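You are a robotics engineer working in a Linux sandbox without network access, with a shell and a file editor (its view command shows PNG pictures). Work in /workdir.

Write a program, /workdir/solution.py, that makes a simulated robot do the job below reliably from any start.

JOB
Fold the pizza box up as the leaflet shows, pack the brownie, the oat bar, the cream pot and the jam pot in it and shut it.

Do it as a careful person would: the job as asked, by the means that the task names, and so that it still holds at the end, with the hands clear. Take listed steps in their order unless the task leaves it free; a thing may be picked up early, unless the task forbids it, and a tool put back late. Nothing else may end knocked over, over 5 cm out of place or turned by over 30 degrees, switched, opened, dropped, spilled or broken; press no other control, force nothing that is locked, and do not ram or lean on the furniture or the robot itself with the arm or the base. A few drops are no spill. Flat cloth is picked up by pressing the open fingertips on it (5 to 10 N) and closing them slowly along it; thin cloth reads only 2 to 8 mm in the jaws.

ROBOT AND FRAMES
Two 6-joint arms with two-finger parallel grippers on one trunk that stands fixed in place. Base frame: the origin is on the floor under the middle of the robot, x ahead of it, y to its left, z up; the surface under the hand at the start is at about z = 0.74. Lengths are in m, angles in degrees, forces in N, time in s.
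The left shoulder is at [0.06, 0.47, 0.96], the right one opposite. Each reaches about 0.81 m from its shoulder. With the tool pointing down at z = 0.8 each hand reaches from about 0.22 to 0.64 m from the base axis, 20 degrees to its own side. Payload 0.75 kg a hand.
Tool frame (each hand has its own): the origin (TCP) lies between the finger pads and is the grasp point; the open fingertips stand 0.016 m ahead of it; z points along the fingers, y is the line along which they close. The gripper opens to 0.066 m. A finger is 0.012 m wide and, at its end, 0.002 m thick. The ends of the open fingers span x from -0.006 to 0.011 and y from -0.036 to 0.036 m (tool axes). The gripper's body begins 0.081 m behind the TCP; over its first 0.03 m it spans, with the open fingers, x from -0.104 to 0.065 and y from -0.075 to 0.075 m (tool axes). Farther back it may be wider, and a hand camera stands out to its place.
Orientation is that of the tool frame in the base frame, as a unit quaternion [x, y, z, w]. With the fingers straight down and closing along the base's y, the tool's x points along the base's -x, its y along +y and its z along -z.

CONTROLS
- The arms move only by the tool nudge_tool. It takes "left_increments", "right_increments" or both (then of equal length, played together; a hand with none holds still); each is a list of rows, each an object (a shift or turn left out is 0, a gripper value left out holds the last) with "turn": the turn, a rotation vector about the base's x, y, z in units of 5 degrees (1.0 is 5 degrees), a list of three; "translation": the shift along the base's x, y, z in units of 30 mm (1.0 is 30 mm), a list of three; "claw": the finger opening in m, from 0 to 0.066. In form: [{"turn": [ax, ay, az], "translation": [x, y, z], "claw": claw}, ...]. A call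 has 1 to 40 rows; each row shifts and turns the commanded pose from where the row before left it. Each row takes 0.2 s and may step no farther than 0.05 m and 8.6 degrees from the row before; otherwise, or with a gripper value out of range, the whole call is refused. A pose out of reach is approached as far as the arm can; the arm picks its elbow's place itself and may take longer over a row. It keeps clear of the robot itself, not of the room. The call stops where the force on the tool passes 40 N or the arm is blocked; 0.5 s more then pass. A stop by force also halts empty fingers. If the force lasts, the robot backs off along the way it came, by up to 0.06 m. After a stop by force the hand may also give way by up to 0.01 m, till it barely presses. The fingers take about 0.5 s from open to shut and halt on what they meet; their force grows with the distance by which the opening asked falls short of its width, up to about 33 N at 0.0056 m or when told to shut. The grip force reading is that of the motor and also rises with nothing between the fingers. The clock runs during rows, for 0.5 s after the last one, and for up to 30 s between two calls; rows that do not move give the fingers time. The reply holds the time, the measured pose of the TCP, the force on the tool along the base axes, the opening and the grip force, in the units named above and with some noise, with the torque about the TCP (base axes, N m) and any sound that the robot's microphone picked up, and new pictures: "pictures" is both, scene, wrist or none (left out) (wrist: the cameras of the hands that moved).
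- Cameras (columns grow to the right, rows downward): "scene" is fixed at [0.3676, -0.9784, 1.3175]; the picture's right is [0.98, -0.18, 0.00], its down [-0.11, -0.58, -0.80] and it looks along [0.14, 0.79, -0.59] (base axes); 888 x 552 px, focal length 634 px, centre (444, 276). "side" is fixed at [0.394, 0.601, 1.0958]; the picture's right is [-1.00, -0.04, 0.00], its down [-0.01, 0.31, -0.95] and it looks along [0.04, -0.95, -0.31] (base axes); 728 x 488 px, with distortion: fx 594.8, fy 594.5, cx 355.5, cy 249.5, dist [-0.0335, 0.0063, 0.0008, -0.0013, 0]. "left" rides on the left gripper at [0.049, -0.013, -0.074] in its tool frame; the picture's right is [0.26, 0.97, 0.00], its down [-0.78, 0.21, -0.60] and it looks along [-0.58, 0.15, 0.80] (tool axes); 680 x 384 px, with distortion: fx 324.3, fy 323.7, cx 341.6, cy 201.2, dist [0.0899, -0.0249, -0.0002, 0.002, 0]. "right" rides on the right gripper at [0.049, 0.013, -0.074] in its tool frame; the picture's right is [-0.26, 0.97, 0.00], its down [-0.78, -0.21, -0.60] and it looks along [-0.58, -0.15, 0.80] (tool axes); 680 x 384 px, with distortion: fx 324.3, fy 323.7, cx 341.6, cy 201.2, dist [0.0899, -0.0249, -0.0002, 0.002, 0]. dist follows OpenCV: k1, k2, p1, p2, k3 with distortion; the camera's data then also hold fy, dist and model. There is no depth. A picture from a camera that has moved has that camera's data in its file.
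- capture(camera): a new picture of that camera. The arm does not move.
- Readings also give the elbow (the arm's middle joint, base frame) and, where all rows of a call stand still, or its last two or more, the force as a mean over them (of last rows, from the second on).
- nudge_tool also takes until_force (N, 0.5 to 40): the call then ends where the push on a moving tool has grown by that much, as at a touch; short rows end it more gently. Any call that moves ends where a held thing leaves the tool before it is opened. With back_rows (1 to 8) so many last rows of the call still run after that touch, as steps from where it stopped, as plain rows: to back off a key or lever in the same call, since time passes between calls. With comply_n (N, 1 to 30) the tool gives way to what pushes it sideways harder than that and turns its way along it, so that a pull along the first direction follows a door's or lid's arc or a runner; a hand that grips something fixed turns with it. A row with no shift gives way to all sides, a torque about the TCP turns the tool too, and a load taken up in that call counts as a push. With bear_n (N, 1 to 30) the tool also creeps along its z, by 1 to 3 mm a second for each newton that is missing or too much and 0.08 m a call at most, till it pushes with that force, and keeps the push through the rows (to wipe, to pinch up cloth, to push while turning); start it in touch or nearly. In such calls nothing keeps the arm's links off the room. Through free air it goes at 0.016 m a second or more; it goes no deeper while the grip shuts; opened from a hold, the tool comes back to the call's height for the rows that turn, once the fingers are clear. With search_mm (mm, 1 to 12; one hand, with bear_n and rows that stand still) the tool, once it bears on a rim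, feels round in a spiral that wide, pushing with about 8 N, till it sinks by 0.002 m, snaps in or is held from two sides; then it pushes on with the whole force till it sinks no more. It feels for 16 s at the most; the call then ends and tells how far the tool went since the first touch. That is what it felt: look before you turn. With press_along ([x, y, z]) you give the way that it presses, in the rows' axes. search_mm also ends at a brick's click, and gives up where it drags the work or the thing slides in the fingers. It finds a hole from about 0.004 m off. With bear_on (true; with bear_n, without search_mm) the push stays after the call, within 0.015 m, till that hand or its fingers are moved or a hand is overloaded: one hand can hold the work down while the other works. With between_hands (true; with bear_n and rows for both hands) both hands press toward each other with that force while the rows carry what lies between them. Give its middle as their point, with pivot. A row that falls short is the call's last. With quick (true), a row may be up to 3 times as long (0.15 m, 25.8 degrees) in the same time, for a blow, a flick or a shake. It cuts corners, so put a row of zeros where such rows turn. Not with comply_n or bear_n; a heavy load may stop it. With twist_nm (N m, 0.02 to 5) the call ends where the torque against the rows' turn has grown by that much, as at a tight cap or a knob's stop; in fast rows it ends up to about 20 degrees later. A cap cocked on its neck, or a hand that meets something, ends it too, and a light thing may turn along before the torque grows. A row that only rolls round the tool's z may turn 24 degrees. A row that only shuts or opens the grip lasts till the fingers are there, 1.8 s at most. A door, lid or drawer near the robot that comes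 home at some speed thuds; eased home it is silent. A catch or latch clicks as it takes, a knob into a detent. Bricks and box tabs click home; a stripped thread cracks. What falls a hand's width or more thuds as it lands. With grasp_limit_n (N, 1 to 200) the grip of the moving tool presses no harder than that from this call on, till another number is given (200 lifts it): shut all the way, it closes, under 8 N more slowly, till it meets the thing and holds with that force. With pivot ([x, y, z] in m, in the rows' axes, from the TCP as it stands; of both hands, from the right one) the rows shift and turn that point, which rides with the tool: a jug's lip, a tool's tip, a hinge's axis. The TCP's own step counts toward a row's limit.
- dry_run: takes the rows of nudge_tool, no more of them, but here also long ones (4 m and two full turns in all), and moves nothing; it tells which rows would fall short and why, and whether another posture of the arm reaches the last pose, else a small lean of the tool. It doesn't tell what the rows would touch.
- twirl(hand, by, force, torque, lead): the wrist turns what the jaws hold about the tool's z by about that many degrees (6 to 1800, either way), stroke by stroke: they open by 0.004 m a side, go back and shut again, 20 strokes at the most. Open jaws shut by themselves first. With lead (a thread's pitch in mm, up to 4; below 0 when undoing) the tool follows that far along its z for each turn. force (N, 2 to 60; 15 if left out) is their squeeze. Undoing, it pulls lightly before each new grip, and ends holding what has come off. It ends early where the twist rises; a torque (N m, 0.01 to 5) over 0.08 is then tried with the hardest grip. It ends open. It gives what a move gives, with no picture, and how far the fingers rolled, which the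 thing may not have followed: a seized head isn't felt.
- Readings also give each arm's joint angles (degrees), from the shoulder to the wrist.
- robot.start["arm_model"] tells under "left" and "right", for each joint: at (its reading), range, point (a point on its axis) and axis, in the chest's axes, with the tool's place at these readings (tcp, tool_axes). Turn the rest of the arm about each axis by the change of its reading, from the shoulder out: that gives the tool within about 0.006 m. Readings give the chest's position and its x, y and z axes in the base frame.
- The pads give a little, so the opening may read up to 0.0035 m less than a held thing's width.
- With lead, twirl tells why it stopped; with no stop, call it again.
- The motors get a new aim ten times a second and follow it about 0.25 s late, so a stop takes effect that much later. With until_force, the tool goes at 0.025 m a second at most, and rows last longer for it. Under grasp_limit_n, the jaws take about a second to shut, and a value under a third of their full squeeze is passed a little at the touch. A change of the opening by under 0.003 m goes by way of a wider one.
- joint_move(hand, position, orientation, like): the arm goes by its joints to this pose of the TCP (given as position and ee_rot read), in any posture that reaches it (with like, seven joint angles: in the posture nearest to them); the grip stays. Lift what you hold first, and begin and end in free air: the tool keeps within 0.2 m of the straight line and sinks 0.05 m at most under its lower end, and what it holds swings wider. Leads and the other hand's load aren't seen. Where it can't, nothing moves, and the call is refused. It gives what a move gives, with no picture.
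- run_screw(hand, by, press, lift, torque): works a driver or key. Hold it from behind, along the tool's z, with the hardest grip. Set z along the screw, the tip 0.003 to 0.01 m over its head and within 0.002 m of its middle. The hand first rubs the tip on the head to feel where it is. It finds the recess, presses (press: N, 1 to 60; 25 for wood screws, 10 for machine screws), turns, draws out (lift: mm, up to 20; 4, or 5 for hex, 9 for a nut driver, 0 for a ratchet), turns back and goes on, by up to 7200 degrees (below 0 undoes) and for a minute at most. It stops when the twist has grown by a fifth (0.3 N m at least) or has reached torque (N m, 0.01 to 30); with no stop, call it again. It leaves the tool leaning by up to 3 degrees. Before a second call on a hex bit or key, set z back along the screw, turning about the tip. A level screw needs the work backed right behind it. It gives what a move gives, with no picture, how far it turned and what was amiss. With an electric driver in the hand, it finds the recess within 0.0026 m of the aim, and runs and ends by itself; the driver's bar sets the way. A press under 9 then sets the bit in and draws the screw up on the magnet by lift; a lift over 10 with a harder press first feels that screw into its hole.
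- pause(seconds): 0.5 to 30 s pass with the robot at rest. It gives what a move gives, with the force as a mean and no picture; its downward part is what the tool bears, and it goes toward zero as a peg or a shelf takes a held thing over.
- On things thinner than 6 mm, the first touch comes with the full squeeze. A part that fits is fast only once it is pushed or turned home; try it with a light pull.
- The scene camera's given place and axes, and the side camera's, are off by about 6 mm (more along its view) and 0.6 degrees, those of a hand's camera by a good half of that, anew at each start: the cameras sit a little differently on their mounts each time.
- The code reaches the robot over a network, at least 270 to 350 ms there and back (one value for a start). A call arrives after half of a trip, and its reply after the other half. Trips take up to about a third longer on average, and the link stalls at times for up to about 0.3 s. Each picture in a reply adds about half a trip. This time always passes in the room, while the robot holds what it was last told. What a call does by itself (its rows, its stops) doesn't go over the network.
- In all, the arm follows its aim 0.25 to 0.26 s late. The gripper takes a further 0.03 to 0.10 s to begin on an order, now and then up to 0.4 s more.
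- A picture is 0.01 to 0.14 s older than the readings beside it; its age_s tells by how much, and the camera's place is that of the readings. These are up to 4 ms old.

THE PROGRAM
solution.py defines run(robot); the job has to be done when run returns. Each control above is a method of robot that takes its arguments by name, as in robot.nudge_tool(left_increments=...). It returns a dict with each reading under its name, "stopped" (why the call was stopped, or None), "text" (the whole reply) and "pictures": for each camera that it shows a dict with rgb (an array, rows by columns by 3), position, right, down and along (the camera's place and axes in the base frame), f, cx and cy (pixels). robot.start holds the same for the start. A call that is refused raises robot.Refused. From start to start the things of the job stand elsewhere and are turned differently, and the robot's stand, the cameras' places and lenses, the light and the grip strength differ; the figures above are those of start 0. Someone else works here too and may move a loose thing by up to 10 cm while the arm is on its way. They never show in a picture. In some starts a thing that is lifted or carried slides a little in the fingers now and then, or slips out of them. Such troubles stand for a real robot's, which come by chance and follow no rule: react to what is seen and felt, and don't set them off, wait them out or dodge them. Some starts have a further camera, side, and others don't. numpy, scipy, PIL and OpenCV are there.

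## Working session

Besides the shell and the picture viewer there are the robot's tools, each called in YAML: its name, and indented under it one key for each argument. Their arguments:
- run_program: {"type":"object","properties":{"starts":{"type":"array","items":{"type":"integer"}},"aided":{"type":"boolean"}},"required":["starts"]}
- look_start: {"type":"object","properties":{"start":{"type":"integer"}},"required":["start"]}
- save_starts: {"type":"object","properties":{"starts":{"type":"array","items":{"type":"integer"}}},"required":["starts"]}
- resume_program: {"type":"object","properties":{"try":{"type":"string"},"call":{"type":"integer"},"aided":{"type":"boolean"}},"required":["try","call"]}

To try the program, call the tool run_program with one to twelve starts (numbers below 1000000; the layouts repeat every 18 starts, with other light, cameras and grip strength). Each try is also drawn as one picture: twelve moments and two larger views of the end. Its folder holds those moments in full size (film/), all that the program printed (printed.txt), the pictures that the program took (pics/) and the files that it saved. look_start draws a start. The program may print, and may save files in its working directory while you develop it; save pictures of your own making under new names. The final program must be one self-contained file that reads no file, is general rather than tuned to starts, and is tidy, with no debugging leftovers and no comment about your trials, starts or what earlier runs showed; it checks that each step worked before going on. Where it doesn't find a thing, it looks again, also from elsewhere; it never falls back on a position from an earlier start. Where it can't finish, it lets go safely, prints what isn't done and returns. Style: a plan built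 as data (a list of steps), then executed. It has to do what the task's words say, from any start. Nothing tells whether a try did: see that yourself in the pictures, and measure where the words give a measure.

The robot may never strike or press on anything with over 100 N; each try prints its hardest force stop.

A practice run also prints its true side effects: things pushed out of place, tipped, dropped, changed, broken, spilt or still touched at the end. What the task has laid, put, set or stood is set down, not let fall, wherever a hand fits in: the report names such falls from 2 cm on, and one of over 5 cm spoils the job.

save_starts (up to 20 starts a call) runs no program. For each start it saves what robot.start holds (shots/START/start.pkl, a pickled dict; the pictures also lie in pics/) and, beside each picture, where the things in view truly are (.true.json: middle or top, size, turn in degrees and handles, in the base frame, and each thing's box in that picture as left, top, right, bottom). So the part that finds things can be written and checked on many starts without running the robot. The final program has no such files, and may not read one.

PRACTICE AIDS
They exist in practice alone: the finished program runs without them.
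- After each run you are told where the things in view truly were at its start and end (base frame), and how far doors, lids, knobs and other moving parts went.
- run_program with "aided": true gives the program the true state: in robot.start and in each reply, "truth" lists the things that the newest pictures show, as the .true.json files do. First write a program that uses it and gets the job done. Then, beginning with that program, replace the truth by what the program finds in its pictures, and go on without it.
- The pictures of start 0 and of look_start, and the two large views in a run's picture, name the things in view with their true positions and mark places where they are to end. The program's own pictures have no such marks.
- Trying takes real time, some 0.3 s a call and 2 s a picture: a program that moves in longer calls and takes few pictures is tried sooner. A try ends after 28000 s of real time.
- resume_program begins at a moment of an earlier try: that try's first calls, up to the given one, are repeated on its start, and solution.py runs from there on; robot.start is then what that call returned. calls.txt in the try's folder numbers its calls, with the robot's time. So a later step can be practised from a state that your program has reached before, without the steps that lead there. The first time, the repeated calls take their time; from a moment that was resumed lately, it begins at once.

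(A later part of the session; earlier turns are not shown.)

```bash
cd /workdir/dev; cat src/m0_geom.py src/m1_card.py src/m2_sight.py
```

```text
"""Fold a pizza box blank, pack four snacks in it and shut it.

Lengths are in mm and angles in degrees. The box frame lies on the table under the middle of
the box's floor: x toward its right side, y toward its lid, z up.
"""
import cv2
import numpy as np
from scipy.ndimage import map_coordinates
from scipy.spatial.transform import Rotation

X, Y, Z = np.eye(3)
TIP = np.array([3.2, 0, 16])
OPEN = 66.0


class Trouble(Exception):
    """A step could not be finished."""


def vec(*values):
    return np.array(values, float)


def unit(v):
    return v / np.linalg.norm(v, axis=-1, keepdims=True)


def turn(axis, angle):
    return cv2.Rodrigues(np.radians(angle) * np.asarray(axis, float))[0]


def rotvec(R):
    return Rotation.from_matrix(R).as_rotvec(degrees=True)


def wrap(angle):
    return (angle + 180) % 360 - 180


class Pose:
    """A rigid placement; pose @ pose chains two, pose(points) carries points."""

    def __init__(self, p=(0, 0, 0), R=np.eye(3)):
        self.p, self.R = np.array(p, float), R

    def __matmul__(self, other):
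        return Pose(self(other.p), self.R @ other.R)

    def __call__(self, points):
        return np.asarray(points, float) @ self.R.T + self.p

    def __add__(self, shift):
        return Pose(self.p + shift, self.R)

    def inv(self):
        return Pose(-self.p @ self.R, self.R.T)

    def toward(self, other, share):
        return Pose(self.p + share * (other.p - self.p), turn(rotvec(other.R @ self.R.T), share) @ self.R)


def swing(point, axis, angle):
    """The turn about a line."""
    R = turn(axis, angle)
    return Pose(point - R @ point, R)


class Chain:
    """An arm's six joints, from the shoulder to the middle between the fingertips."""
    JOINTS = [0, 1, 3, 4, 5, 6]

    def __init__(self, model, chest):
        self.zero = np.array(model['at'])[self.JOINTS]
        self.range = np.array(model['range'])[self.JOINTS]
        self.points = chest(1000 * np.array(model['point'])[self.JOINTS])
        self.axes = unit(np.array(model['axis'])[self.JOINTS]) @ chest.R.T
        tool = Pose(1000 * np.array(model['tcp']), Rotation.from_matrix(np.array(model['tool_axes']).T).as_matrix())
        self.tool = chest @ tool @ Pose(TIP)

    def forward(self, q):
        """The fingertips' pose and each joint's axis and point."""
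        R, p, axes, points = np.eye(3), np.zeros(3), np.empty((6, 3)), np.empty((6, 3))
        for i in range(6):
            axes[i], points[i] = R @ self.axes[i], R @ self.points[i] + p
            R = R @ turn(self.axes[i], q[i] - self.zero[i])
            p = points[i] - R @ self.points[i]
        return Pose(p, R) @ self.tool, axes, points

    def inverse(self, pose, q):
        """The joint angles near q for a pose, and how far they miss it."""
        for _ in range(40):
            now, axes, points = self.forward(q)
            miss = np.r_[pose.p - now.p, 200 * np.radians(rotvec(pose.R @ now.R.T))]
            if np.linalg.norm(miss) < 0.02:
                break
            J = np.vstack([np.cross(axes, now.p - points).T, 200 * axes.T])
            step = np.degrees(J.T @ np.linalg.solve(J @ J.T + 10 * np.eye(6), miss))
            q = np.clip(q + step * min(1, 20 / np.abs(step).max()), *self.range.T)
        return q, np.linalg.norm(miss)

    def weight(self, q):
        """Roughly the torque that the arm's own weight puts on each joint, in N m."""
        pose, axes, points = self.forward(q)
        masses = [(0.9, pose(vec(15, 0, -136)), 6), (0.7, (points[2] + points[4]) / 2, 3), (1.2, (points[1] + points[2]) / 2, 2)]
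        return sum(-0.00981 * kg * np.cross(axes, at - points)[:, 2] * (np.arange(6) < n) for kg, at, n in masses)


CARD = 3.0


class Panel:
    """A convex piece of the blank, as it lies flat, with the crease that joins it to its parent."""

    def __init__(self, parent, crease, out, outline):
        self.parent, self.out = parent, vec(*out, 0)
        self.crease, self.axis = vec(*crease, CARD / 2), np.cross(self.out, Z)
        self.outline = np.array(outline, float)
        along = np.roll(self.outline, -1, 0) - self.outline
        normals = unit(along[:, ::-1] * [1, -1])
        self.normals = normals * np.sign((self.outline[0] - self.outline.mean(0)) @ normals[0])
        self.planes = np.vstack([Z, -Z, np.c_[self.normals, np.zeros(len(normals))]])
        self.limits = np.r_[CARD, 0, (self.normals * self.outline).sum(1)]

    def covers(self, points):
        return (points[:, :2] @ self.normals.T <= self.limits[2:]).all(1)


def strip(y0, half0, y1, half1, x=0):
    return [(x - half0, y0), (x + half0, y0), (x + half1, y1), (x - half1, y1)]


def blank():
    panels = {
        'floor': Panel(None, (0, 0), (0, 1), strip(-91.5, 86.5, 91.5, 86.5)),
        'front wall': Panel('floor', (0, -91.5), (0, -1), strip(-91.5, 88, -134.6, 88)),
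        'wall top': Panel('front wall', (0, -134.6), (0, -1), strip(-134.6, 83.5, -141.6, 83.5)),
        'inner wall': Panel('wall top', (0, -141.6), (0, -1), strip(-141.6, 83.5, -182.3, 81.2)),
        'back wall': Panel('floor', (0, 91.5), (0, 1), strip(91.5, 87, 135.2, 87)),
        'lid': Panel('back wall', (0, 135.2), (0, 1), strip(135.2, 82.7, 308, 82.7)),
        'lid flap': Panel('lid', (0, 308.6), (0, 1), strip(308, 77.3, 342, 66))}
    for side, s in (('right', 1), ('left', -1)):
        for name, parent, crease, out, outline in [
                ('side', 'floor', (86.5, 0), (1, 0), [(86.5, -88), (129.8, -88), (129.8, 88), (86.5, 88)]),
                ('front ear', side + ' side', (0, -88), (0, -1), [(90, -88), (90, -143.8), (118, -143.8), (128, -123), (128, -88)]),
                ('back ear', side + ' side', (0, 88), (0, 1), [(90, 88), (90, 138.2), (118, 138.2), (128, 118), (128, 88)]),
                ('lid wing', 'lid', (81.5, 0), (1, 0), [(82.7, 139.5), (94.5, 144.4), (106.8, 159), (117.3, 178.6), (117.3, 287), (82.7, 301.2)]),
                ('tab', 'inner wall', (0, -182), (0, -1), strip(-182.3, 16.5, -185.2, 15, 48))]:
            panels[f'{side} {name}'] = Panel(parent, np.multiply(crease, [s, 1]), np.multiply(out, [s, 1]), np.multiply(outline, [s, 1]))
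    return panels


PANELS = blank()
NAMES = list(PANELS)
SLOTS = [Panel(None, (0, 0), (0, 1), strip(-86.8, 18, -82.4, 18, x)) for x in (-47.8, 47.8)]


def folded(angles):
    """Each panel's pose in the box frame."""
    poses = {'floor': Pose()}
    for name, panel in list(PANELS.items())[1:]:
        poses[name] = poses[panel.parent] @ swing(panel.crease, panel.axis, angles[name])
    return poses


def hangs_on(name, ancestor):
    return name is not None and (name == ancestor or hangs_on(PANELS[name].parent, ancestor))


def rim_points(panel, spacing):
    points, normals = [], []
    for a, b, normal in zip(panel.outline, np.roll(panel.outline, -1, 0), panel.normals):
        length = np.linalg.norm(b - a)
        if length > 8:
            for share in np.linspace(2.5 / length, 1 - 2.5 / length, max(2, round(length / spacing))):
                points.append([*(a + share * (b - a)), CARD])
                normals.append([*normal, 0])
    return np.reshape(points, (-1, 3)), np.reshape(normals, (-1, 3))


def cut_edges():
    """Points on the cut edges of both faces, in the flat blank: panel, place, direction, and whether in a slot."""
    parts = []
    for name, panel in [*PANELS.items(), *(('floor', slot) for slot in SLOTS)]:
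        points, normals = rim_points(panel, 5)
        slot = panel in SLOTS
        free = slot | ~np.any([other.covers(points + 0.5 * normals) for other in PANELS.values()], 0)
        for face in (points, points - CARD * Z)[:1 if slot else 2]:
            parts.append((np.full(free.sum(), NAMES.index(name)), face[free], np.cross(Z, normals[free]), np.full(free.sum(), slot)))
    return [np.concatenate(column) for column in zip(*parts)]


EDGE_PANEL, EDGE_POINT, EDGE_ALONG, EDGE_IN_SLOT = cut_edges()
OWNERS = np.array([[hangs_on(name, ancestor) for ancestor in NAMES] for name in NAMES])


def cast(poses, origin, rays):
    """For rays in the box frame: whether they first meet a white face, and how far away."""
    depth, white = np.full(len(rays), np.inf), np.zeros(len(rays), bool)
    for name, panel in PANELS.items():
        start, ways = poses[name].inv()(origin), rays @ poses[name].R
        rate = ways @ panel.planes.T + 1e-12
        reach = (panel.limits - panel.planes @ start) / rate
        entries = np.where(rate < 0, reach, -np.inf)
        enter = entries.max(1)
        hit = (enter > 0) & (enter < np.where(rate > 0, reach, np.inf).min(1)) & (enter < depth)
        face = entries[hit].argmax(1) < 2
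        if name == 'floor':
            face &= ~np.any([slot.covers(start + enter[hit, None] * ways[hit]) for slot in SLOTS], 0)
        depth[hit], white[hit] = enter[hit], face
    return white, depth


class Picture:
    """A camera's picture, with the lens and the place that the robot reports for it."""

    def __init__(self, camera, data, joints=None):
        self.camera, self.rgb, self.joints = camera, np.asarray(data['rgb']), joints
        self.focal = vec(data['f'], data.get('fy', data['f']))
        self.centre = vec(data['cx'], data['cy'])
        self.dist = np.array(data.get('dist', np.zeros(5)), float)
        axes = Rotation.from_matrix(np.array([data['right'], data['down'], data['along']]).T).as_matrix()
        self.reported = Pose(1000 * np.array(data['position']), axes)
        self.size = vec(*self.rgb.shape[1::-1])
        self.blue = cv2.GaussianBlur(self.rgb[:, :, 2].astype(np.float32), (0, 0), 0.7)
        self.bright = np.percentile(self.blue, 97)
        self.clear = np.ones(self.blue.shape, np.uint8)
        self.gaps = None

    def project(self, points):
        """Pixels of points given in the camera's axes."""
        xy = np.clip(points[..., :2] / np.maximum(points[..., 2:], 1), -1.5, 1.5)
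        k1, k2, p1, p2, k3 = self.dist
        r = (xy * xy).sum(-1, keepdims=True)
        skew = 2 * xy * (xy @ [p2, p1])[..., None] + r * [p2, p1]
        return (xy * (1 + r * (k1 + r * (k2 + r * k3))) + skew) * self.focal + self.centre

    def rays(self, pixels):
        xy = (pixels - self.centre) / self.focal
        for _ in range(5):
            rays = np.concatenate([xy, np.ones_like(xy[..., :1])], -1)
            xy = xy + (pixels - self.project(rays * 10)) / self.focal
        return unit(np.concatenate([xy, np.ones_like(xy[..., :1])], -1))

    def shows(self, pixels):
        inside = ((pixels > 5) & (pixels < self.size - 6)).all(-1)
        u, v = np.moveaxis(np.clip(pixels, 0, self.size - 1).astype(int), -1, 0)
        return inside & (self.clear[v, u] > 0)

    def gap(self, pixels, normals, most):
        """How far each pixel is from a white-to-dark edge that faces the way of its normal, as a share of most."""
        if self.gaps is None:
            level = np.log(self.blue + 0.08 * self.bright)
            gx, gy = (cv2.Sobel(level, cv2.CV_32F, *d) / 8 for d in ((1, 0), (0, 1)))
            ridge = cv2.Canny((gx * 2000).astype(np.int16), (gy * 2000).astype(np.int16), 130, 200, L2gradient=True) > 0
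            ridge &= (cv2.dilate(self.blue, np.ones((5, 5))) > 0.42 * self.bright) & (self.clear > 0)
            facing = np.degrees(np.arctan2(-gy, -gx))
            self.gaps = np.array([cv2.distanceTransform(np.uint8(~(ridge & (np.abs(wrap(facing - 22.5 * k)) < 28))), cv2.DIST_L2, 3) for k in range(16)])
        k = np.round(np.degrees(np.arctan2(normals[..., 1], normals[..., 0])) / 22.5).astype(int) % 16
        u, v = np.moveaxis(np.clip(pixels + 0.5, 0, self.size - 1).astype(int), -1, 0)
        return np.where(self.shows(pixels), np.minimum(self.gaps[k, v, u] / most, 1), 0.7)

    def edges(self, pixels, normals, reach):
        """The offset along each normal to a white-to-dark edge; whether there is one; whether the spot is lit."""
        steps = np.arange(-reach - 2, reach + 2.1, 0.5)
        line = pixels[:, None] + steps[None, :, None] * normals[:, None]
        value = map_coordinates(self.blue, [line[..., 1], line[..., 0]], order=1, mode='nearest')
        before, after = value[:, :-8], value[:, 8:]
        slope = value[:, 3:-5] - value[:, 5:-3]
        good = (np.minimum(after, value[:, 6:-2]) < 0.72 * before) & (before > 0.35 * self.bright)
        k = (slope * good * (1 - 0.3 * np.abs(steps[4:-4]) / reach)).argmax(1)
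        rows = np.arange(len(k))
        found = good[rows, k] & (k > 0) & (k < slope.shape[1] - 1)
        k = np.clip(k, 1, slope.shape[1] - 2)
        a, b, c = (slope[rows, k + i] for i in (-1, 0, 1))
        offset = steps[k + 4] + 0.5 * np.clip(0.5 * (a - c) / np.minimum(a - 2 * b + c, -1e-6), -1, 1)
        return offset, found, value.max(1) > 0.35 * self.bright


def finger_edges():
    """Points on the outline of the open fingertips as a hand's camera sees them, in the fingertips' frame."""
    points, dark, along = [], [], []
    for s in (1, -1):
        high, low = vec(4.8, 32.7 * s, 0), vec(-4.8, 32.7 * s, 0)
        for a, b, inward in [(high, low, -Z), (low, low + vec(-4, s, -12), X), (high + vec(0.3, 1.2 * s, 0), high + vec(2.4, 7.5 * s, -12), -X)]:
            for share in np.linspace(0.2, 0.8, 6):
                points.append(a + share * (b - a))
                along.append(unit(b - a))
                dark.append(inward)
    return np.array(points), np.array(along), np.array(dark)


FINGER_POINT, FINGER_ALONG, FINGER_DARK = finger_edges()
FINGER_HULL = np.array([(6.8, 31, 2), (-6.5, 31, 2), (6.8, 36, 2), (18, 35, -62), (-28, 35, -62), (14, 74, -62), (-28, 74, -62)])


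class Sight:
    """What the pictures tell, as one Kalman filter: the box's place and fold angles, and the errors of the
    arms' readings and of the cameras' mounts. Each picture's card edges are matched with a model of the blank."""

    def __init__(self, chains):
        self.chains, self.index, spread = chains, {}, []
        parts = [('box', [150, 150, 2, 30]), ('folds', [0.01] * len(NAMES)), ('scene', [8] * 3 + [0.7] * 3), ('shake', [0.3] * 3 + [0.08] * 3)]
        for hand in chains:
            parts += [(hand, [3, 3, 5, 0.3, 0.3, 0.3]), (hand + ' foot', [4, 4, 4]),
                      (hand + ' joints', [0.8, 1, 1, 2, 2, 3.5]), (hand + ' sag', [0.001, 0.05, 0.05, 0.3, 0.3, 0.001])]
        for name, sigmas in parts:
            self.index[name] = np.arange(len(spread), len(spread) + len(sigmas))
            spread += sigmas
        self.x, self.P = np.zeros(len(spread)), np.diag(np.square(spread))
        self.x[self.index['box']] = 430, -220, 740, 180
        for hand in chains:
            self.x[self.index[hand + ' sag']] = 0, 0.08, 0, -0.25, -0.35, 0

    def __getitem__(self, name):
        return self.x[self.index[name]]

    def fold_index(self, name):
        return self.index['folds'][NAMES.index(name)]

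    @property
    def box(self):
        return Pose(self['box'][:3], turn(Z, self['box'][3]))

    @property
    def angles(self):
        return dict(zip(NAMES, self['folds']))

    def bend(self, hand, q):
        """How far the true joint angles lie from their readings."""
        return self[hand + ' joints'] + self[hand + ' sag'] * self.chains[hand].weight(q)

    def hand(self, hand, q):
        """Where the fingertips truly are at these joint readings."""
        return self.chains[hand].forward(q + self.bend(hand, q))[0] + self[hand + ' foot']

    def doubt(self, shift=0.0, spin=0.0, folds=None):
        """Allow for the box having moved, and for creases having changed by about so much: {panel: (angle, spread)}."""
        i = self.index['box']
        self.P[i, i] += np.square([shift, shift, 0, spin])
        for name, (angle, spread) in (folds or {}).items():
            i = self.fold_index(name)
            self.P[i, :] = self.P[:, i] = 0
            self.x[i], self.P[i, i] = angle, spread ** 2

    def mount(self, picture):
        """A hand camera's pose in the fingertips' frame."""
        given = self.chains[picture.camera].forward(picture.joints)[0].inv() @ picture.reported
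        return given @ Pose(self[picture.camera][:3], turn(self[picture.camera][3:], 1))

    def eye(self, picture):
        if picture.joints is None:
            pose = picture.reported @ Pose(self['scene'][:3], turn(self['scene'][3:], 1))
        else:
            pose = self.hand(picture.camera, picture.joints) @ self.mount(picture)
        return pose @ Pose(self['shake'][:3], turn(self['shake'][3:], 1))

    def mask_fingers(self, picture):
        if picture.joints is not None:
            for s in (1, -1):
                pixels = picture.project(self.mount(picture).inv()(FINGER_HULL * [1, s, 1]))
                cv2.fillConvexPoly(picture.clear, cv2.convexHull(pixels.astype(np.int32)), 0)

    def outline(self, picture, among=None):
        """The model's white-to-dark edges in a picture: their numbers, places in the box frame, pixels and normals."""
        poses, eye = folded(self.angles), self.box.inv() @ self.eye(picture)
        n = np.arange(len(EDGE_PANEL)) if among is None else np.flatnonzero(among[EDGE_PANEL])
        R, p = (np.array([getattr(poses[name], part) for name in NAMES])[EDGE_PANEL[n]] for part in 'Rp')
        points = np.einsum('nij,nj->ni', R, EDGE_POINT[n]) + p
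        local = eye.inv()(points)
        pixels = picture.project(local)
        run = picture.project(eye.inv()(points + np.einsum('nij,nj->ni', R, EDGE_ALONG[n]))) - pixels
        keep = picture.shows(pixels) & (local[:, 2] > 20) & (np.linalg.norm(run, axis=1) > 0.25 * picture.focal[0] / local[:, 2])
        n, points, pixels, normals = n[keep], points[keep], pixels[keep], unit(run[keep])[:, ::-1] * [1, -1]
        probes = pixels[:, None] + vec(-1.7, -0.5, 0.5, 1.7)[:, None] * normals[:, None]
        white, depth = (a.reshape(-1, 4) for a in cast(poses, eye.p, picture.rays(probes.reshape(-1, 2)) @ eye.R.T))
        own = np.abs(depth[:, 1:3].min(1) - np.linalg.norm(points - eye.p, axis=1)) < 5
        keep = own & (white[:, 0] == white[:, 1]) & (white[:, 1] != white[:, 2]) & (white[:, 2] == white[:, 3])
        return n[keep], points[keep], pixels[keep], (normals * np.where(white[:, :1], 1, -1))[keep]

    def slopes(self, picture, n, points):
        """How the pixels of these model points move with each entry of the state."""
        box, eye, poses = self.box, self.eye(picture), folded(self.angles)
        world, degree = box(points), np.radians(1)
        moves = np.zeros((len(points), len(self.x), 3))
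        i = self.index['box']
        moves[:, i[:3]] = np.eye(3)
        moves[:, i[3]] = degree * np.cross(Z, world - box.p)
        for k, name in enumerate(NAMES[1:], 1):
            hinge = box @ poses[name]
            moves[:, self.fold_index(name)] = degree * OWNERS[EDGE_PANEL[n], k, None] * np.cross(hinge.R @ PANELS[name].axis, world - hinge(PANELS[name].crease))
        if picture.joints is not None:
            hand = picture.camera
            _, axes, joints = self.chains[hand].forward(picture.joints + self.bend(hand, picture.joints))
            moves[:, self.index[hand + ' foot']] = -np.eye(3)
            moves[:, self.index[hand + ' joints']] = -degree * np.cross(axes, world[:, None] - joints)
            moves[:, self.index[hand + ' sag']] = moves[:, self.index[hand + ' joints']] * self.chains[hand].weight(picture.joints)[:, None]
        return self.lens_slopes(picture, eye.inv()(world), moves @ eye.R, (picture.camera, 'shake'))

    def lens_slopes(self, picture, local, moves, mounts):
        for name in mounts:
            moves[:, self.index[name][:3]] = -np.eye(3)
            moves[:, self.index[name][3:]] = -np.radians(1) * np.cross(np.eye(3), local[:, None])
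        lens = np.stack([picture.project(local + 0.5 * d) - picture.project(local - 0.5 * d) for d in np.eye(3)], 1)
        return moves @ lens

    def correct(self, prior, slopes, offsets, weights):
        """One step of the iterated update; returns the covariance that goes with it."""
        info = np.linalg.inv(self.P) + slopes.T @ (weights[:, None] * slopes)
        self.x = prior + np.linalg.solve(info, slopes.T @ (weights * (offsets + slopes @ (self.x - prior))))
        return np.linalg.inv(info)

    def see_fingers(self, picture):
        """Place a hand's camera on its hand by where it shows the open fingertips."""
        prior = self.x.copy()
        for reach in (20, 12, 6, 3, 2):
            back = self.mount(picture).inv()
            pixels = picture.project(back(FINGER_POINT))
            normals = unit(picture.project(back(FINGER_POINT + FINGER_ALONG)) - pixels)[:, ::-1] * [1, -1]
            normals *= np.sign(((picture.project(back(FINGER_POINT + FINGER_DARK)) - pixels) * normals).sum(1))[:, None]
            offsets, found, _ = picture.edges(pixels, normals, reach)
            slopes = self.lens_slopes(picture, back(FINGER_POINT), np.zeros((len(pixels), len(self.x), 3)), (picture.camera,))
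            after = self.correct(prior, np.einsum('ndk,nk->nd', slopes, normals), offsets, 0.3 * found / (1 + (3 * offsets / reach) ** 2))
        if found.mean() < 0.75 or np.median(np.abs(offsets)) > 0.8:
            self.x = prior
            return False
        self.P = after
        return True

    def search(self, picture, prior):
        """Move the state to where the model's edges lie best on the picture's, within what is in doubt."""
        n, points, pixels, normals = self.outline(picture)
        if len(n) < 12:
            return
        some = np.linspace(0, len(n) - 1, min(len(n), 160)).astype(int)
        pixels, normals, root = pixels[some], normals[some], np.linalg.cholesky(self.P)
        slopes = np.einsum('ndk,de->nke', self.slopes(picture, n[some], points[some]), root)
        _, strength, modes = np.linalg.svd(slopes.reshape(-1, len(root)), full_matrices=False)
        strength /= np.sqrt(len(some))
        modes = modes[strength > 1]
        if not len(modes):
            return
        slopes, random = slopes @ modes.T, np.random.default_rng(len(n))
        here = modes @ np.linalg.solve(root, self.x - prior)
        best = np.zeros((1, len(modes)))
        for spread in np.geomspace(1.3 * strength[0], 1, 7):
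            trials = best[random.integers(len(best), size=900)] + random.normal(size=(900, len(modes))) * np.minimum(1, spread / strength[:len(modes)])
            trials = np.vstack([best, trials])
            cost = picture.gap(pixels + np.einsum('nke,te->tnk', slopes, trials), normals, 3 + 0.6 * spread).mean(1)
            best = trials[np.argsort(cost + 0.004 * ((trials + here) ** 2).sum(1))[:20]]
        self.x = self.x + root @ modes.T @ best[0]

    def update(self, picture, least=0.55):
        """Take in a picture. False, with nothing changed, if the model does not fit it."""
        i = self.index['shake']
        self.P[i, :] = self.P[:, i] = 0
        self.x[i], self.P[i, i] = 0, np.square([0.3] * 3 + [0.08] * 3)
        prior = self.x.copy()
        self.mask_fingers(picture)
        self.search(picture, prior)
        for reach in (8, 5, 3, 2.5, 2.5):
            n, points, pixels, normals = self.outline(picture)
            if len(n) < 12:
                self.x = prior
                return False
            offsets, found, lit = picture.edges(pixels, normals, reach)
            slopes = np.einsum('ndk,nk->nd', self.slopes(picture, n, points), normals)
            after = self.correct(prior, slopes, offsets, 0.2 * found / (1 + (3 * offsets / reach) ** 2))
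        near = found & (np.abs(offsets) < 1.5)
        self.match = near.sum() / max(lit.sum(), 1), near.sum()
        if self.match[0] < least or near.sum() < 12:
            self.x = prior
            return False
        self.P = after
        return True

    def find_box(self, picture, span, spin):
        """Look for the box, folded as it is, anywhere within span and spin of where it was thought to be."""
        _, points, pixels, normals = self.outline(picture)
        some = np.linspace(0, len(points) - 1, 100).astype(int)
        back, origin, places = self.eye(picture).inv(), self['box'], []
        shifts = np.mgrid[-span:span + 1:10, -span:span + 1:10, 0:1].reshape(3, -1).T + origin[:3]
        for change in np.arange(-spin, spin + 1, 3):
            trial = picture.project(back(shifts[:, None] + points[some] @ turn(Z, origin[3] + change).T))
            cost = picture.gap(trial, normals[some] @ turn(Z, change)[:2, :2], 12).mean(1)
            places.append((cost.min(), *shifts[cost.argmin()], origin[3] + change))
        x, P, i = self.x, self.P, self.index['box'][[0, 1, 3]]
        for _, *place in sorted(places)[:4]:
            self.x, self.P = x.copy(), P.copy()
            self.x[self.index['box']] = place
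            self.P[i, :] = self.P[:, i] = 0
            self.P[i, i] = np.square([12, 12, 3])
            if self.update(picture):
                return True
        self.x, self.P = x, P
        return False
```

```bash
cd /workdir/dev; cat src/m3_arm.py src/m4_fold.py src/dev.py cal.py
```

```text
FRICTION = vec(0.15, 0.75, 0.4, 0.1, 0.15, 0.15)
STIFFNESS = vec(2.2, 4.4, 4, 1.35, 2.5, 0.18)


def down(azimuth):
    """Fingers straight down, with the camera's side toward this azimuth."""
    return turn(Z, azimuth) @ np.diag([1.0, -1, -1])


class Arm:
    """Moves one hand's fingertips to true poses in the base frame, allowing for the joints' errors, friction and give."""

    def __init__(self, job, name):
        self.job, self.name, self.chain = job, name, job.sight.chains[name]
        self.slack = np.zeros(6)
        self.claw = 1000 * self.reading('gripper_width')
        self.anchor()

    def reading(self, name):
        return np.array(self.job.reply[f'{self.name}_{name}'])

    @property
    def q(self):
        tool = Pose(1000 * self.reading('position'), Rotation.from_quat(self.reading('ee_rot')).as_matrix())
        return self.chain.inverse(tool @ Pose(TIP), self.reading('joint angles')[Chain.JOINTS])[0]

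    @property
    def pose(self):
        return self.job.sight.hand(self.name, self.q)

    @property
    def width(self):
        return 1000 * float(self.reading('gripper_width'))

    def anchor(self):
        """Reckon the next move from where the hand has come to rest."""
        self.q_goal, self.goal, self.load = self.q, self.pose, np.zeros(6)
        self.aim = self.chain.forward(self.q_goal + FRICTION * self.slack)[0]

    def solve(self, pose, q=None):
        """The joint readings at which the fingertips have this pose, and how far they miss it."""
        sight, miss = self.job.sight, 0
        if q is None:
            way = pose.p - 200 * pose.R[:, 2] - self.chain.points[0]
            q = vec(np.degrees(np.arctan2(way[1], way[0])), 25, 80, 0, 70, 0)
            q[5] = rotvec(self.chain.forward(q)[0].R.T @ pose.R)[2]
        for _ in range(2):
            bend = sight.bend(self.name, q)
            q, miss = self.chain.inverse(pose + -sight[self.name + ' foot'], q + bend)
            q = q - bend
        return q, miss

    def rows_to(self, q, claw):
        """The rows that take the command on to these joint readings."""
        self.slack = np.clip(self.slack + (q - self.q_goal) / 0.12, -1, 1)
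        pose, axes, points = self.chain.forward(q)
        give = (np.cross(axes, pose.p - points) @ self.load[:3] + axes @ self.load[3:]) / 1000 / STIFFNESS
        aim = self.chain.forward(q + FRICTION * self.slack + give)[0]
        shift, spin = aim(-TIP) - self.aim(-TIP), rotvec(aim.R @ self.aim.R.T)
        count = int(max(np.linalg.norm(shift) / 49, np.linalg.norm(spin) / 8.5)) + 1
        self.q_goal, self.aim = q, aim
        row = {'translation': (shift / count / 30).tolist(), 'turn': (spin / count / 5).tolist(), 'claw': float(np.clip(claw, 0, OPEN)) / 1000}
        return [row] * count

    def send(self, rows, free, **options):
        for first in range(0, len(rows), 40):
            reply = self.job.call('nudge_tool', **{self.name + '_increments': rows[first:first + 40]}, **options)
            if reply['stopped']:
                self.slack = np.zeros(6)
                break
        if free or reply['stopped']:
            self.anchor()
        return reply

    def move(self, *path, claw=None, step=30, spin=7, free=True, push=None, wait=0, **options):
        """Go straight from pose to pose; claw may list one opening for each. push is the force and the torque
        (N mm, about the fingertips) to put on what the fingers touch; in touch it lasts till another is given."""
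        rows, stops, start = [], [], self.load
        end = push if push is not None else np.zeros(6) if free else start
        for pose, self.claw in zip(path, np.broadcast_to(self.claw if claw is None else claw, len(path))):
            count = int(max(np.linalg.norm(pose.p - self.goal.p) / step, np.linalg.norm(rotvec(pose.R @ self.goal.R.T)) / spin)) + 1
            stops += [(self.goal.toward(pose, i / count), self.claw) for i in range(1, count + 1)]
            self.goal = pose
        stops += stops[-1:] * wait
        for i, (pose, opening) in enumerate(stops, 1):
            q, miss = self.solve(pose, self.q_goal)
            if miss > 6:
                raise Trouble(f'the {self.name} hand cannot reach {pose.p.round()}')
            self.load = start + (end - start) * min(1, i / min(3, len(stops)))
            rows += self.rows_to(q, opening)
        return self.send(rows, free, **options)

    def travel(self, pose, claw=None, height=850):
        """Go to a pose by the joints, through free air, with the fingertips at that height or higher on the way."""
        self.claw = self.claw if claw is None else claw
        q, miss = self.solve(pose)
        if miss > 2:
            raise Trouble(f'the {self.name} hand cannot reach {pose.p.round()}')
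        stops = [self.solve(self.goal + max(0, height - self.goal.p[2]) * Z, self.q_goal)[0], self.solve(pose + max(0, height - pose.p[2]) * Z, q)[0], q]
        rows, self.goal, self.load = [], pose, np.zeros(6)
        for stop in stops:
            start = self.q_goal
            count = int(np.max(np.abs(stop - start) / [5, 5, 5, 7, 7, 7.5]) + 0.9)
            for i in range(1, count + 1):
                rows += self.rows_to(start + (stop - start) * i / count, self.claw)
        return self.send(rows or self.rows_to(q, self.claw), True)

    def settle(self, pose, within=1.2, tries=3, **options):
        """Correct what the soft joints have left of a move."""
        for _ in range(tries):
            now = self.pose
            if np.linalg.norm(now.p - pose.p) < within and np.linalg.norm(rotvec(now.R @ pose.R.T)) < 0.6 * within:
                break
            self.move(pose, wait=1, **options)


class Cell:
    """The robot, its arms and what it has seen."""

    def __init__(self, robot):
        self.robot, self.reply = robot, robot.start
        chest = Pose(1000 * np.array(self.reply['chest position']), np.array(self.reply['chest axes']).T)
        self.sight = Sight({hand: Chain(self.reply['arm_model'][hand], chest) for hand in ('right', 'left')})
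        self.right, self.left = Arm(self, 'right'), Arm(self, 'left')

    def call(self, control, **arguments):
        reply = getattr(self.robot, control)(**arguments)
        self.reply = {**self.reply, **reply}
        return reply

    def picture(self, camera):
        data = self.call('capture', camera=camera)['pictures'][camera]
        return Picture(camera, data, None if camera == 'scene' else getattr(self, camera).q)


def wrench(force, lever, torque=0):
    return np.r_[force, np.cross(lever, force) + torque]


def in_steps(openings):
    """These openings, ending at the last one, with no change of under 3 mm."""
    steps = [openings[-1]]
    for opening in openings[-2::-1]:
        steps.append(opening if opening - steps[-1] > 3.2 else steps[-1])
    return steps[::-1]


class Bite:
    """A flap's fold with one hand. The inner fingertip pins the card inside the crease, the outer finger takes the
    flap's edge, and the hand rolls and shuts so that neither slides. In the section, u runs outward from the crease."""

    def __init__(self, frame, length, inside, start, side):
        self.frame, self.length, self.side = frame, length, side
        self.pin = vec(-inside, CARD)
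        chord = self.edge(start) - self.pin
        rest = np.radians(-np.degrees(np.arcsin(CARD / (chord[0] + 2))))
        self.depth = chord @ [-np.sin(rest), np.cos(rest)]

    def edge(self, angle):
        c, s = np.cos(np.radians(angle)), np.sin(np.radians(angle))
        return vec(self.length * c + CARD / 2 * s, CARD / 2 + self.length * s - CARD / 2 * c)

    def grip(self, angle):
        """The hand's inward lean and its opening with the flap at this angle."""
        chord = self.edge(angle) - self.pin
        slant = np.arcsin(min(1, self.depth / np.linalg.norm(chord)))
        return np.degrees(np.arctan2(chord[1], chord[0]) - slant), np.linalg.norm(chord) * np.cos(slant) - 0.087 * self.depth

    def pose(self, lean, opening):
        R = turn(-Y, lean)
        return self.frame @ Pose(vec(self.pin[0], 0, self.pin[1]) + R[:, 0] * opening / 2, R @ down(90 * self.side))

    def push(self, pose, press, inward, moment):
        return wrench(self.frame.R @ vec(-inward, 0, -press), self.frame([self.pin[0], 0, self.pin[1]]) - pose.p, -moment * self.frame.R[:, 1])


def crease_frame(sight, name, along=0):
    """On the table under a crease: x outward, y along the crease."""
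    panel = PANELS[name]
    R = np.array([panel.out, np.cross(Z, panel.out), Z]).T
    return sight.box @ Pose(panel.crease * [1, 1, 0] + along * R[:, 1], R)


import pickle, time, os
np.set_printoptions(precision=1, suppress=True, linewidth=220)
SH={'right side':'RS','left side':'LS','right front ear':'RFE','left front ear':'LFE','right back ear':'RBE','left back ear':'LBE','front wall':'FW','wall top':'WT','inner wall':'IW','back wall':'BW','right lid wing':'RW','left lid wing':'LW','lid flap':'LF'}
class Dev:
    log=[]; n=0; states={}; th={}; job=None; tag=''; loud=False
def _call(self, control, **kw):
    rep=Dev.call0(self,control,**kw); Dev.n+=1; Dev.job=self
    Dev.log.append((Dev.tag,dict(rep),(control,kw,(self.sight.x.copy(),self.sight.P.astype(np.float64).copy()) if rep.get('pictures') else None),Dev.n))
    Dev.new={t['name']:t for t in rep.get('truth',[])} if rep.get('pictures') else {}; Dev.th.update(Dev.new)
    return rep
Dev.call0=Cell.call; Cell.call=_call
def _send(self,rows,free,**kw):
    goal=self.goal; rep=Dev.send0(self,rows,free,**kw)
    if Dev.loud or rep["stopped"]:
        B=self.job.sight.box; now=self.pose
        extra=' | '.join(l for l in rep['text'].split('\n') if not l.startswith(('left','right','clock','chest','stopped','stops so','picture','truth')))[:150]
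        print(Dev.n,Dev.tag,self.name[0],f"p={B.inv()(now.p)} d={(now.p-goal.p)@B.R} dr={rotvec(now.R@goal.R.T)@B.R} F={(self.reading('wrist_force')@B.R).round()} T={(self.reading('torque')@B.R*10).round()} w={self.width:.1f} g={self.reading('finger_force')}",(rep['stopped'] or '')[:90],extra,tstr() if rep.get('pictures') else '')
    return rep
Dev.send0=Arm.send; Arm.send=_send
def tstr():
    out=' '.join(f"{SH.get(n[10:],n[10:])}={t['now']:.0f}" for n,t in sorted(Dev.new.items()) if 'now' in t and abs(t['now'])>.5)
    if 'pizza box' in Dev.new:
        b=Dev.new['pizza box']; out+=f" box={np.array(b['centre'][:2])*1000} {b['yaw']} tilt={b['tilt']}"
    return out
def tag(t): Dev.tag=t
def snap(job,cam='scene'):
    pic=job.picture(cam); return pic
def mark(job,name=''):
    S=job.sight
    Dev.states[Dev.n]=dict(x=S.x.copy(),P=S.P.copy(),reply={k:v for k,v in job.reply.items() if k!='pictures'},th=dict(Dev.th),
        extra={k:v for k,v in vars(job).items() if k not in('robot','reply','sight','left','right') and not callable(v)},
        arms={a.name:dict(slack=a.slack,claw=a.claw,q_goal=a.q_goal,load=a.load,goal=(a.goal.p,a.goal.R),aim=(a.aim.p,a.aim.R)) for a in(job.left,job.right)})
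    print('MARK',Dev.n,name,'t=%.0f'%job.reply['clock'])
def restore(robot,cls,run,n):
    import glob
    d=[f for f in sorted(glob.glob(f'/workdir/runs/{run}*/states.pkl'))][0]; Dev.states=pickle.load(open(d,'rb')); st=Dev.states[n]; Dev.states={k:v for k,v in Dev.states.items() if k<=n}
    class R:
        start={**st['reply'],**robot.start}
        def __getattr__(s,k): return getattr(robot,k)
    job=cls(R()); job.sight.x,job.sight.P=st['x'],st['P']; Dev.n=n; Dev.th=st['th']; vars(job).update(st['extra'])
    for a in(job.left,job.right):
        v=dict(st['arms'][a.name]); v['goal']=Pose(*v['goal']); v['aim']=Pose(*v['aim']); vars(a).update(v)
    return job
def run(robot):
    try: main(robot)
    finally:
        Dev.log.append(('start',dict(robot.start),None,-1))
        pickle.dump(Dev.log,open('log.pkl','wb')); pickle.dump(Dev.states,open('states.pkl','wb'))


def calibrate(job):
    S=job.sight; arm=job.right
    print('scene',S.find_box(Picture('scene',job.reply['pictures']['scene']),170,48),S['box'])
    print('wrist',S.update(Picture('right',job.reply['pictures']['right'],arm.q)),S.match)
    job.left.travel(Pose([300,330,1000],down(180)))
    for tgt,az,lean,dist in[((0,40),0,(0,0),280),((0,-110),70,(0,20),200),((0,200),-70,(20,0),210),((0,130),20,(0,-35),200)]:
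        R=S.box.R@turn([*lean,0],1)@down(az); look=R@vec(-.58,-.15,.8)
        arm.travel(Pose(S.box([*tgt,0])-look*dist-R@vec(46,13,-90),R))
        pic=job.picture('right'); print(S.see_fingers(pic),S.update(pic),S.match,S['box'],S['right joints'],S['right'])
```

```bash
cd /workdir/dev; cat x.py; echo ------------; cat e.py
```

```text
def truth(name): return Dev.th['pizza box '+name]['now']
def look(job,names=(),shift=8):
    S=job.sight; snap(job); snap(job,'right'); S.doubt(shift,2,{n:(truth(n),4) for n in names})
    ok=S.update(job.picture('right')); ok2=S.update(job.picture('scene'))
    print('  see',int(ok),int(ok2),S['box'],{SH.get(k,k):round(float(S.angles[k]),1) for k in names},'|',tstr()); mark(job)
FRONT=('front wall','wall top','inner wall')
def edge(L,a):
    c,s=np.cos(np.radians(a)),np.sin(np.radians(a)); return vec(L*c+1.5*s,1.5+L*s-1.5*c)
class Sec:
    def __init__(s,job,name,side=None,along=None,shift=0,leans=(0,50)):
        if along is None: along={'left lid wing':-232,'right lid wing':232}.get(name,0)
        s.job,s.arm,s.F,s.name=job,job.right,crease_frame(job.sight,name,along)@Pose(shift*X),name
        def cost(k):
            s.side=k; return max(abs(q[5])+100*m for q,m in [s.arm.solve(s.pose((-10,4),l,50)) for l in leans])
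        s.side=side or min((1,-1),key=cost)
    def pose(s,pin,lean,w,pitch=0,yaw=0):
        k=-s.side; R=turn(-Y,lean)@turn(Z,k*yaw)@turn(X,k*pitch); return s.F@Pose(vec(pin[0],-4.8*k,pin[1])+R@vec(w/2,4.8*k,0),R@down(90*s.side))
    def held(s,a,r,at=(0,3.5)):
        R=turn(-Y,a-90); return s.F@Pose(vec(at[0],0,at[1])+R[:,2]*r,R@down(90*s.side))
    def push(s,p,at,n,inw=0,m=0): return wrench(s.F.R@vec(-inw,0,-n),s.F([at[0],0,at[1]])-p.p,-m*s.F.R[:,1])
    def tips(s):
        arm=s.arm; now=s.F.inv()@arm.pose; y=now.R[:,1]*np.sign(now.R[0,1]); return now.p-y*arm.width/2,now.p+y*arm.width/2
    def st(s,t=''):
        a,b=s.tips(); arm=s.arm; u=s.F.inv()(np.array(Dev.th['pizza box '+s.name]['pivot'])*1000)[0]
        names=FRONT+(('left side','right side','left front ear','right front ear') if s.name=='front wall' else ()) if s.name in FRONT else (s.name,)
        print(Dev.n,Dev.tag,t,f"in({a[0]:.1f},{a[2]:.1f}) out({b[0]:.1f},{b[2]:.1f}) u={u:.1f} F={(arm.reading('wrist_force')@s.F.R)[[0,2]].round()} w={arm.width:.1f} g={arm.reading('finger_force'):.0f}",[truth(n) for n in names])
    def reach(s,P0,w0,h=70):
        arm=s.arm
        if np.linalg.norm(arm.goal.p-P0.p)>130 or np.linalg.norm(rotvec(arm.goal.R@P0.R.T))>60: arm.travel(P0+h*Z,claw=w0)
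        else: arm.move(P0+h*Z,claw=w0)
        arm.move(P0+13*Z,step=15); arm.settle(P0+6*Z,tries=2)
def gap(L,a,ins,lean):
    """opening at which the outer finger touches the flap"""
    R=np.radians(lean); ax,up=vec(np.cos(R),np.sin(R)),vec(-np.sin(R),np.cos(R))
    pts=np.array([edge(r,a) for r in np.linspace(0,L,60)])-[-ins,3]; d=pts@up; ok=d>=min(0,d.max())
    return (pts@ax-.087*d)[ok].max()
def bite(job,name,a0,L,to,shift=0,inside=None,h=70,hold=0,verbose=True):
    arm=job.right; c=Sec(job,name,shift=shift,leans=(0,42)); tag(f'{SH[name]} bite {a0:.0f}'); e=edge(L,a0)
    inside=inside or min(L+3,61-e[0]+.087*e[1]); pin=(-inside,3.6); w=gap(L,a0,inside,0); N,P=(25,7) if a0<25 else (20,4)
    to=min(to,a0+64 if a0<12 else 130 if inside<L-5 else 175); lmax=42 if inside<L-5 else 30
    kw=dict(free=False,pictures='wrist'); l0=-4.2 if a0<4 else -.5
    P0=c.pose(pin,l0,66)+(1.5*Z if a0<4 else 0); c.reach(P0,66,h)
    arm.move(P0+.5*Z,step=4,free=False)
    if a0<4:
        arm.move(P0,wait=2,push=c.push(P0,(66-inside,0),N-8),free=False); zt=c.tips()[1][2]
        P0=c.pose(pin,-.5,66); arm.move(P0,wait=1,push=c.push(P0,pin,N),free=False); zp=c.tips()[0][2]
        l0=-np.degrees((zp-zt)/w); P0=c.pose(pin,l0,66)
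    arm.move(P0,wait=2,push=c.push(P0,pin,N),free=False)
    if a0<25:
        P1=c.pose(pin,l0,w-1); arm.move(P1,claw=w-8,wait=4,push=c.push(P1,pin,N,P),grasp_limit_n=14,**kw); c.st(f'squeeze {w:.1f} {l0:.1f}')
        if a0<12: inside-=w-1.2-arm.width
    A=np.linspace(a0,to,int((to-a0)/5)+2)[1:]; LS=np.minimum(lmax,l0+.74*(A-a0)); WS=np.array([gap(L,a,inside,l)-1 for a,l in zip(A,LS)])
    CL=np.array(in_steps([arm.claw]+list(np.minimum(arm.claw,WS-np.interp(A,[85,110],[6,1.5]))))[1:]) if a0>=12 else np.full(len(A),min(WS[-1]-5,arm.claw-3.3))
    for lo,hi,G in((-9,12,14),(12,26,12),(26,lmax-.01,9),(lmax-.01,99,10)):
        k=np.flatnonzero((LS>lo)&(LS<=hi))
        if not len(k): continue
        path=[c.pose(pin,LS[i],WS[i]) for i in k]; r=arm.move(*path,claw=CL[k],push=c.push(path[-1],pin,N,P,100+3*LS[k[-1]]),grasp_limit_n=G,wait=2*(k[-1]==len(A)-1),**kw); c.st(f'lean {LS[k[-1]]:.0f} want {A[k[-1]]:.0f} {WS[k[-1]]:.1f}')
        if r['stopped']: break
    l=LS[k[-1]]
    if to>90 and not r['stopped']: job.call('pause',seconds=hold)
    w1=arm.width; w2=min(66,max(w1+12,gap(L,.62*(to-13.5),inside,l)+8)); ws=np.linspace(w1,w2,int((w2-w1)/5)+1)[1:]
    arm.move(arm.goal,claw=ws[0],push=c.push(arm.goal,pin,8),free=False,wait=2,grasp_limit_n=200)
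    arm.move(*[c.pose(pin,l,x) for x in ws],c.pose(pin,l,w2)+3*Z,claw=[*ws,w2],free=False)
    arm.move(arm.goal+45*turn(-c.F.R[:,1],l/2)@Z,P0+(h+10)*Z,claw=[arm.claw,66])
    look(job,FRONT if name in FRONT else (name,))
def clamp_pose(job,name,angles,r,side,along=0):
    pn=PANELS[name]; R=np.array([pn.out,np.cross(Z,pn.out),Z]).T
    return job.sight.box@folded({**job.sight.angles,**angles})[name]@Pose(pn.crease+r*pn.out+along*R[:,1],R@turn(Y,90)@down(90*side))
def curl(job,to=158,hold=8):
    arm=job.right; c=Sec(job,'front wall',leans=(0,65)); tag('curl'); kw=dict(free=False,pictures='wrist')
    def at(T,r=20):
        f=max(0,(T-90)*.6+8); return clamp_pose(job,'inner wall',dict(zip(FRONT,(f,(T-f)/2+5,(T-f)/2-5))),r,c.side)+1*Z
    print([arm.solve(at(T)) for T in(85,to)])
    arm.move(at(85,75),claw=66); arm.move(at(85,14),step=10); arm.settle(at(85,14)); arm.move(arm.goal,claw=0,wait=3,**kw); c.st('clamp')
    for part in np.array_split(np.linspace(85,to,13)[1:],3): arm.move(*[at(T,14) for T in part],**kw); c.st(f'{part[-1]:.0f}')
    job.call('pause',seconds=hold)
    arm.move(*[at(T,14) for T in np.linspace(to,88,8)[1:]],**kw); c.st('back'); arm.move(arm.goal,claw=40,wait=3,free=False); arm.move(arm.goal+70*Z,claw=[66])
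    look(job,FRONT)
def shove(job,name,xy,yaw):
    S=job.sight; arm=job.right; c=Sec(job,name,leans=(0,)); a=S.angles[name]; tag('shove')
    P=c.held(a,25); arm.travel(P+60*Z,claw=30); arm.move(P,step=10); arm.settle(P); arm.move(arm.goal,claw=0,wait=3,free=False)
    B=Pose([*xy,S.box.p[2]],turn(Z,yaw)); arm.move(B@S.box.inv()@P,step=8,spin=3,free=False,wait=2); arm.move(arm.goal,claw=30,wait=3,free=False); arm.move(arm.goal+70*Z,claw=66)
    S.x[S.index['box'][[0,1,3]]]=*xy,yaw; look(job,(name,))
def sect(S,names=FRONT):
    """hook edge in the FW section"""
    p=folded(S.angles)['inner wall']([0,-182.3,0]); return vec(-p[1]-91.5,p[2])
def rollin(job,r=24):
    S=job.sight; arm=job.right; c=Sec(job,'front wall',leans=(0,25)); tag('rollin'); kw=dict(free=False,pictures='wrist')
    p=folded(S.angles)['inner wall']([0,-134.6-r,0]); a=vec(-p[1]-91.5,p[2])+[3,3]; print('spot',a)
    P0=c.pose(a,0,66); arm.travel(P0+45*Z,claw=66); arm.move(P0+8*Z); arm.settle(P0+2*Z)
    b=vec(-r-7,47)
    for part in np.array_split(np.linspace(0,1,13)[1:],3):
        path=[c.pose(a+(b-a)*t+[0,3*np.sin(np.pi*t)],0,66) for t in part]; arm.move(*path,push=c.push(path[-1],b,4+4*part[-1],3),**kw); c.st(f'sweep {part[-1]:.1f}')
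    P=c.pose((-r-7,39),0,66); arm.move(P,step=3,wait=1,push=c.push(P,b,12),**kw); c.st('down')
    P=c.pose((-r-6,33),0,66); arm.move(P,step=3,wait=1,**kw); c.st('down')
    if c.tips()[0][2]<39:
        ws=np.linspace(66,r+8,8)[1:]; arm.move(*[c.pose((-r-6,33),0,w) for w in ws],claw=ws,wait=1,**kw); c.st('close')
        for tip in[(-26,29),(-22,26),(-17,24),(-12,22)]:
            w=1-tip[0]; P=c.pose(tip,0,w); arm.move(P,claw=w-2,step=3,wait=2,push=c.push(P,tip,6),**kw); c.st(f'{tip}')
        r=arm.move(c.pose((-9,20),0,10),claw=0,wait=4,push=np.zeros(6),**kw); c.st('squeeze'); print([l for l in r['text'].split('\n') if not l.startswith(('left','right','chest'))])
        arm.move(arm.goal,claw=40,wait=3,**kw); c.st('open')
    arm.move(arm.goal+90*Z,claw=[arm.claw],step=10); arm.move(arm.goal,claw=66); look(job,FRONT+('left side','right side','left front ear','right front ear'))

def fold(job,n,L,to,want,tries=3,**kw):
    for _ in range(tries):
        a=truth(n)
        if a>=want: break
        bite(job,n,max(a,0),L,to,hold=8,**kw)
------------
def trial(job,name,L,G,inside=24,N=22,P=4,yaw=5,pitch=22):
    arm=job.right; c=Sec(job,name,leans=(0,10)); tag(f'G{G} y{yaw}'); pin=(-inside,3.6); w=L+inside
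    kw=dict(free=False,pictures='wrist'); l0=-2.8
    P0=c.pose(pin,l0,66,0,yaw); c.reach(P0,66,30); arm.move(P0+.5*Z,step=4,free=False)
    arm.move(P0,wait=2,push=c.push(P0,pin,N),free=False)
    P1=c.pose(pin,l0,w-2,0,yaw); arm.move(P1,claw=w-12,wait=5,push=c.push(P1,pin,N,2),grasp_limit_n=7,**kw); c.st(f'squeeze')
    for p in(pitch/3,pitch*2/3,pitch):
        P1=c.pose(pin,l0+1.5,w-2,p,yaw); arm.move(P1,spin=3,push=c.push(P1,pin,N,P,50),grasp_limit_n=G,**kw); c.st(f'pitch {p:.0f}')
    for l in(1,3,5,7,9,12,16,20):
        P1=c.pose(pin,l,w-2-l*.1,pitch,yaw); arm.move(P1,push=c.push(P1,pin,N,P,100+5*l),**kw); c.st(f'{l:.1f}')
        if arm.reading('finger_force')<3: break
    arm.move(arm.goal,claw=66,push=c.push(arm.goal,pin,8),free=False,wait=2,grasp_limit_n=200); arm.move(P0+80*Z); look(job,(name,))
def main(robot):
    job=restore(robot,Cell,'041',148); Dev.loud=False
    for G,yaw in((11,5),(14,10)):
        trial(job,'left lid wing',35.8,G,yaw=yaw)
        if truth('left lid wing')>3: break
```

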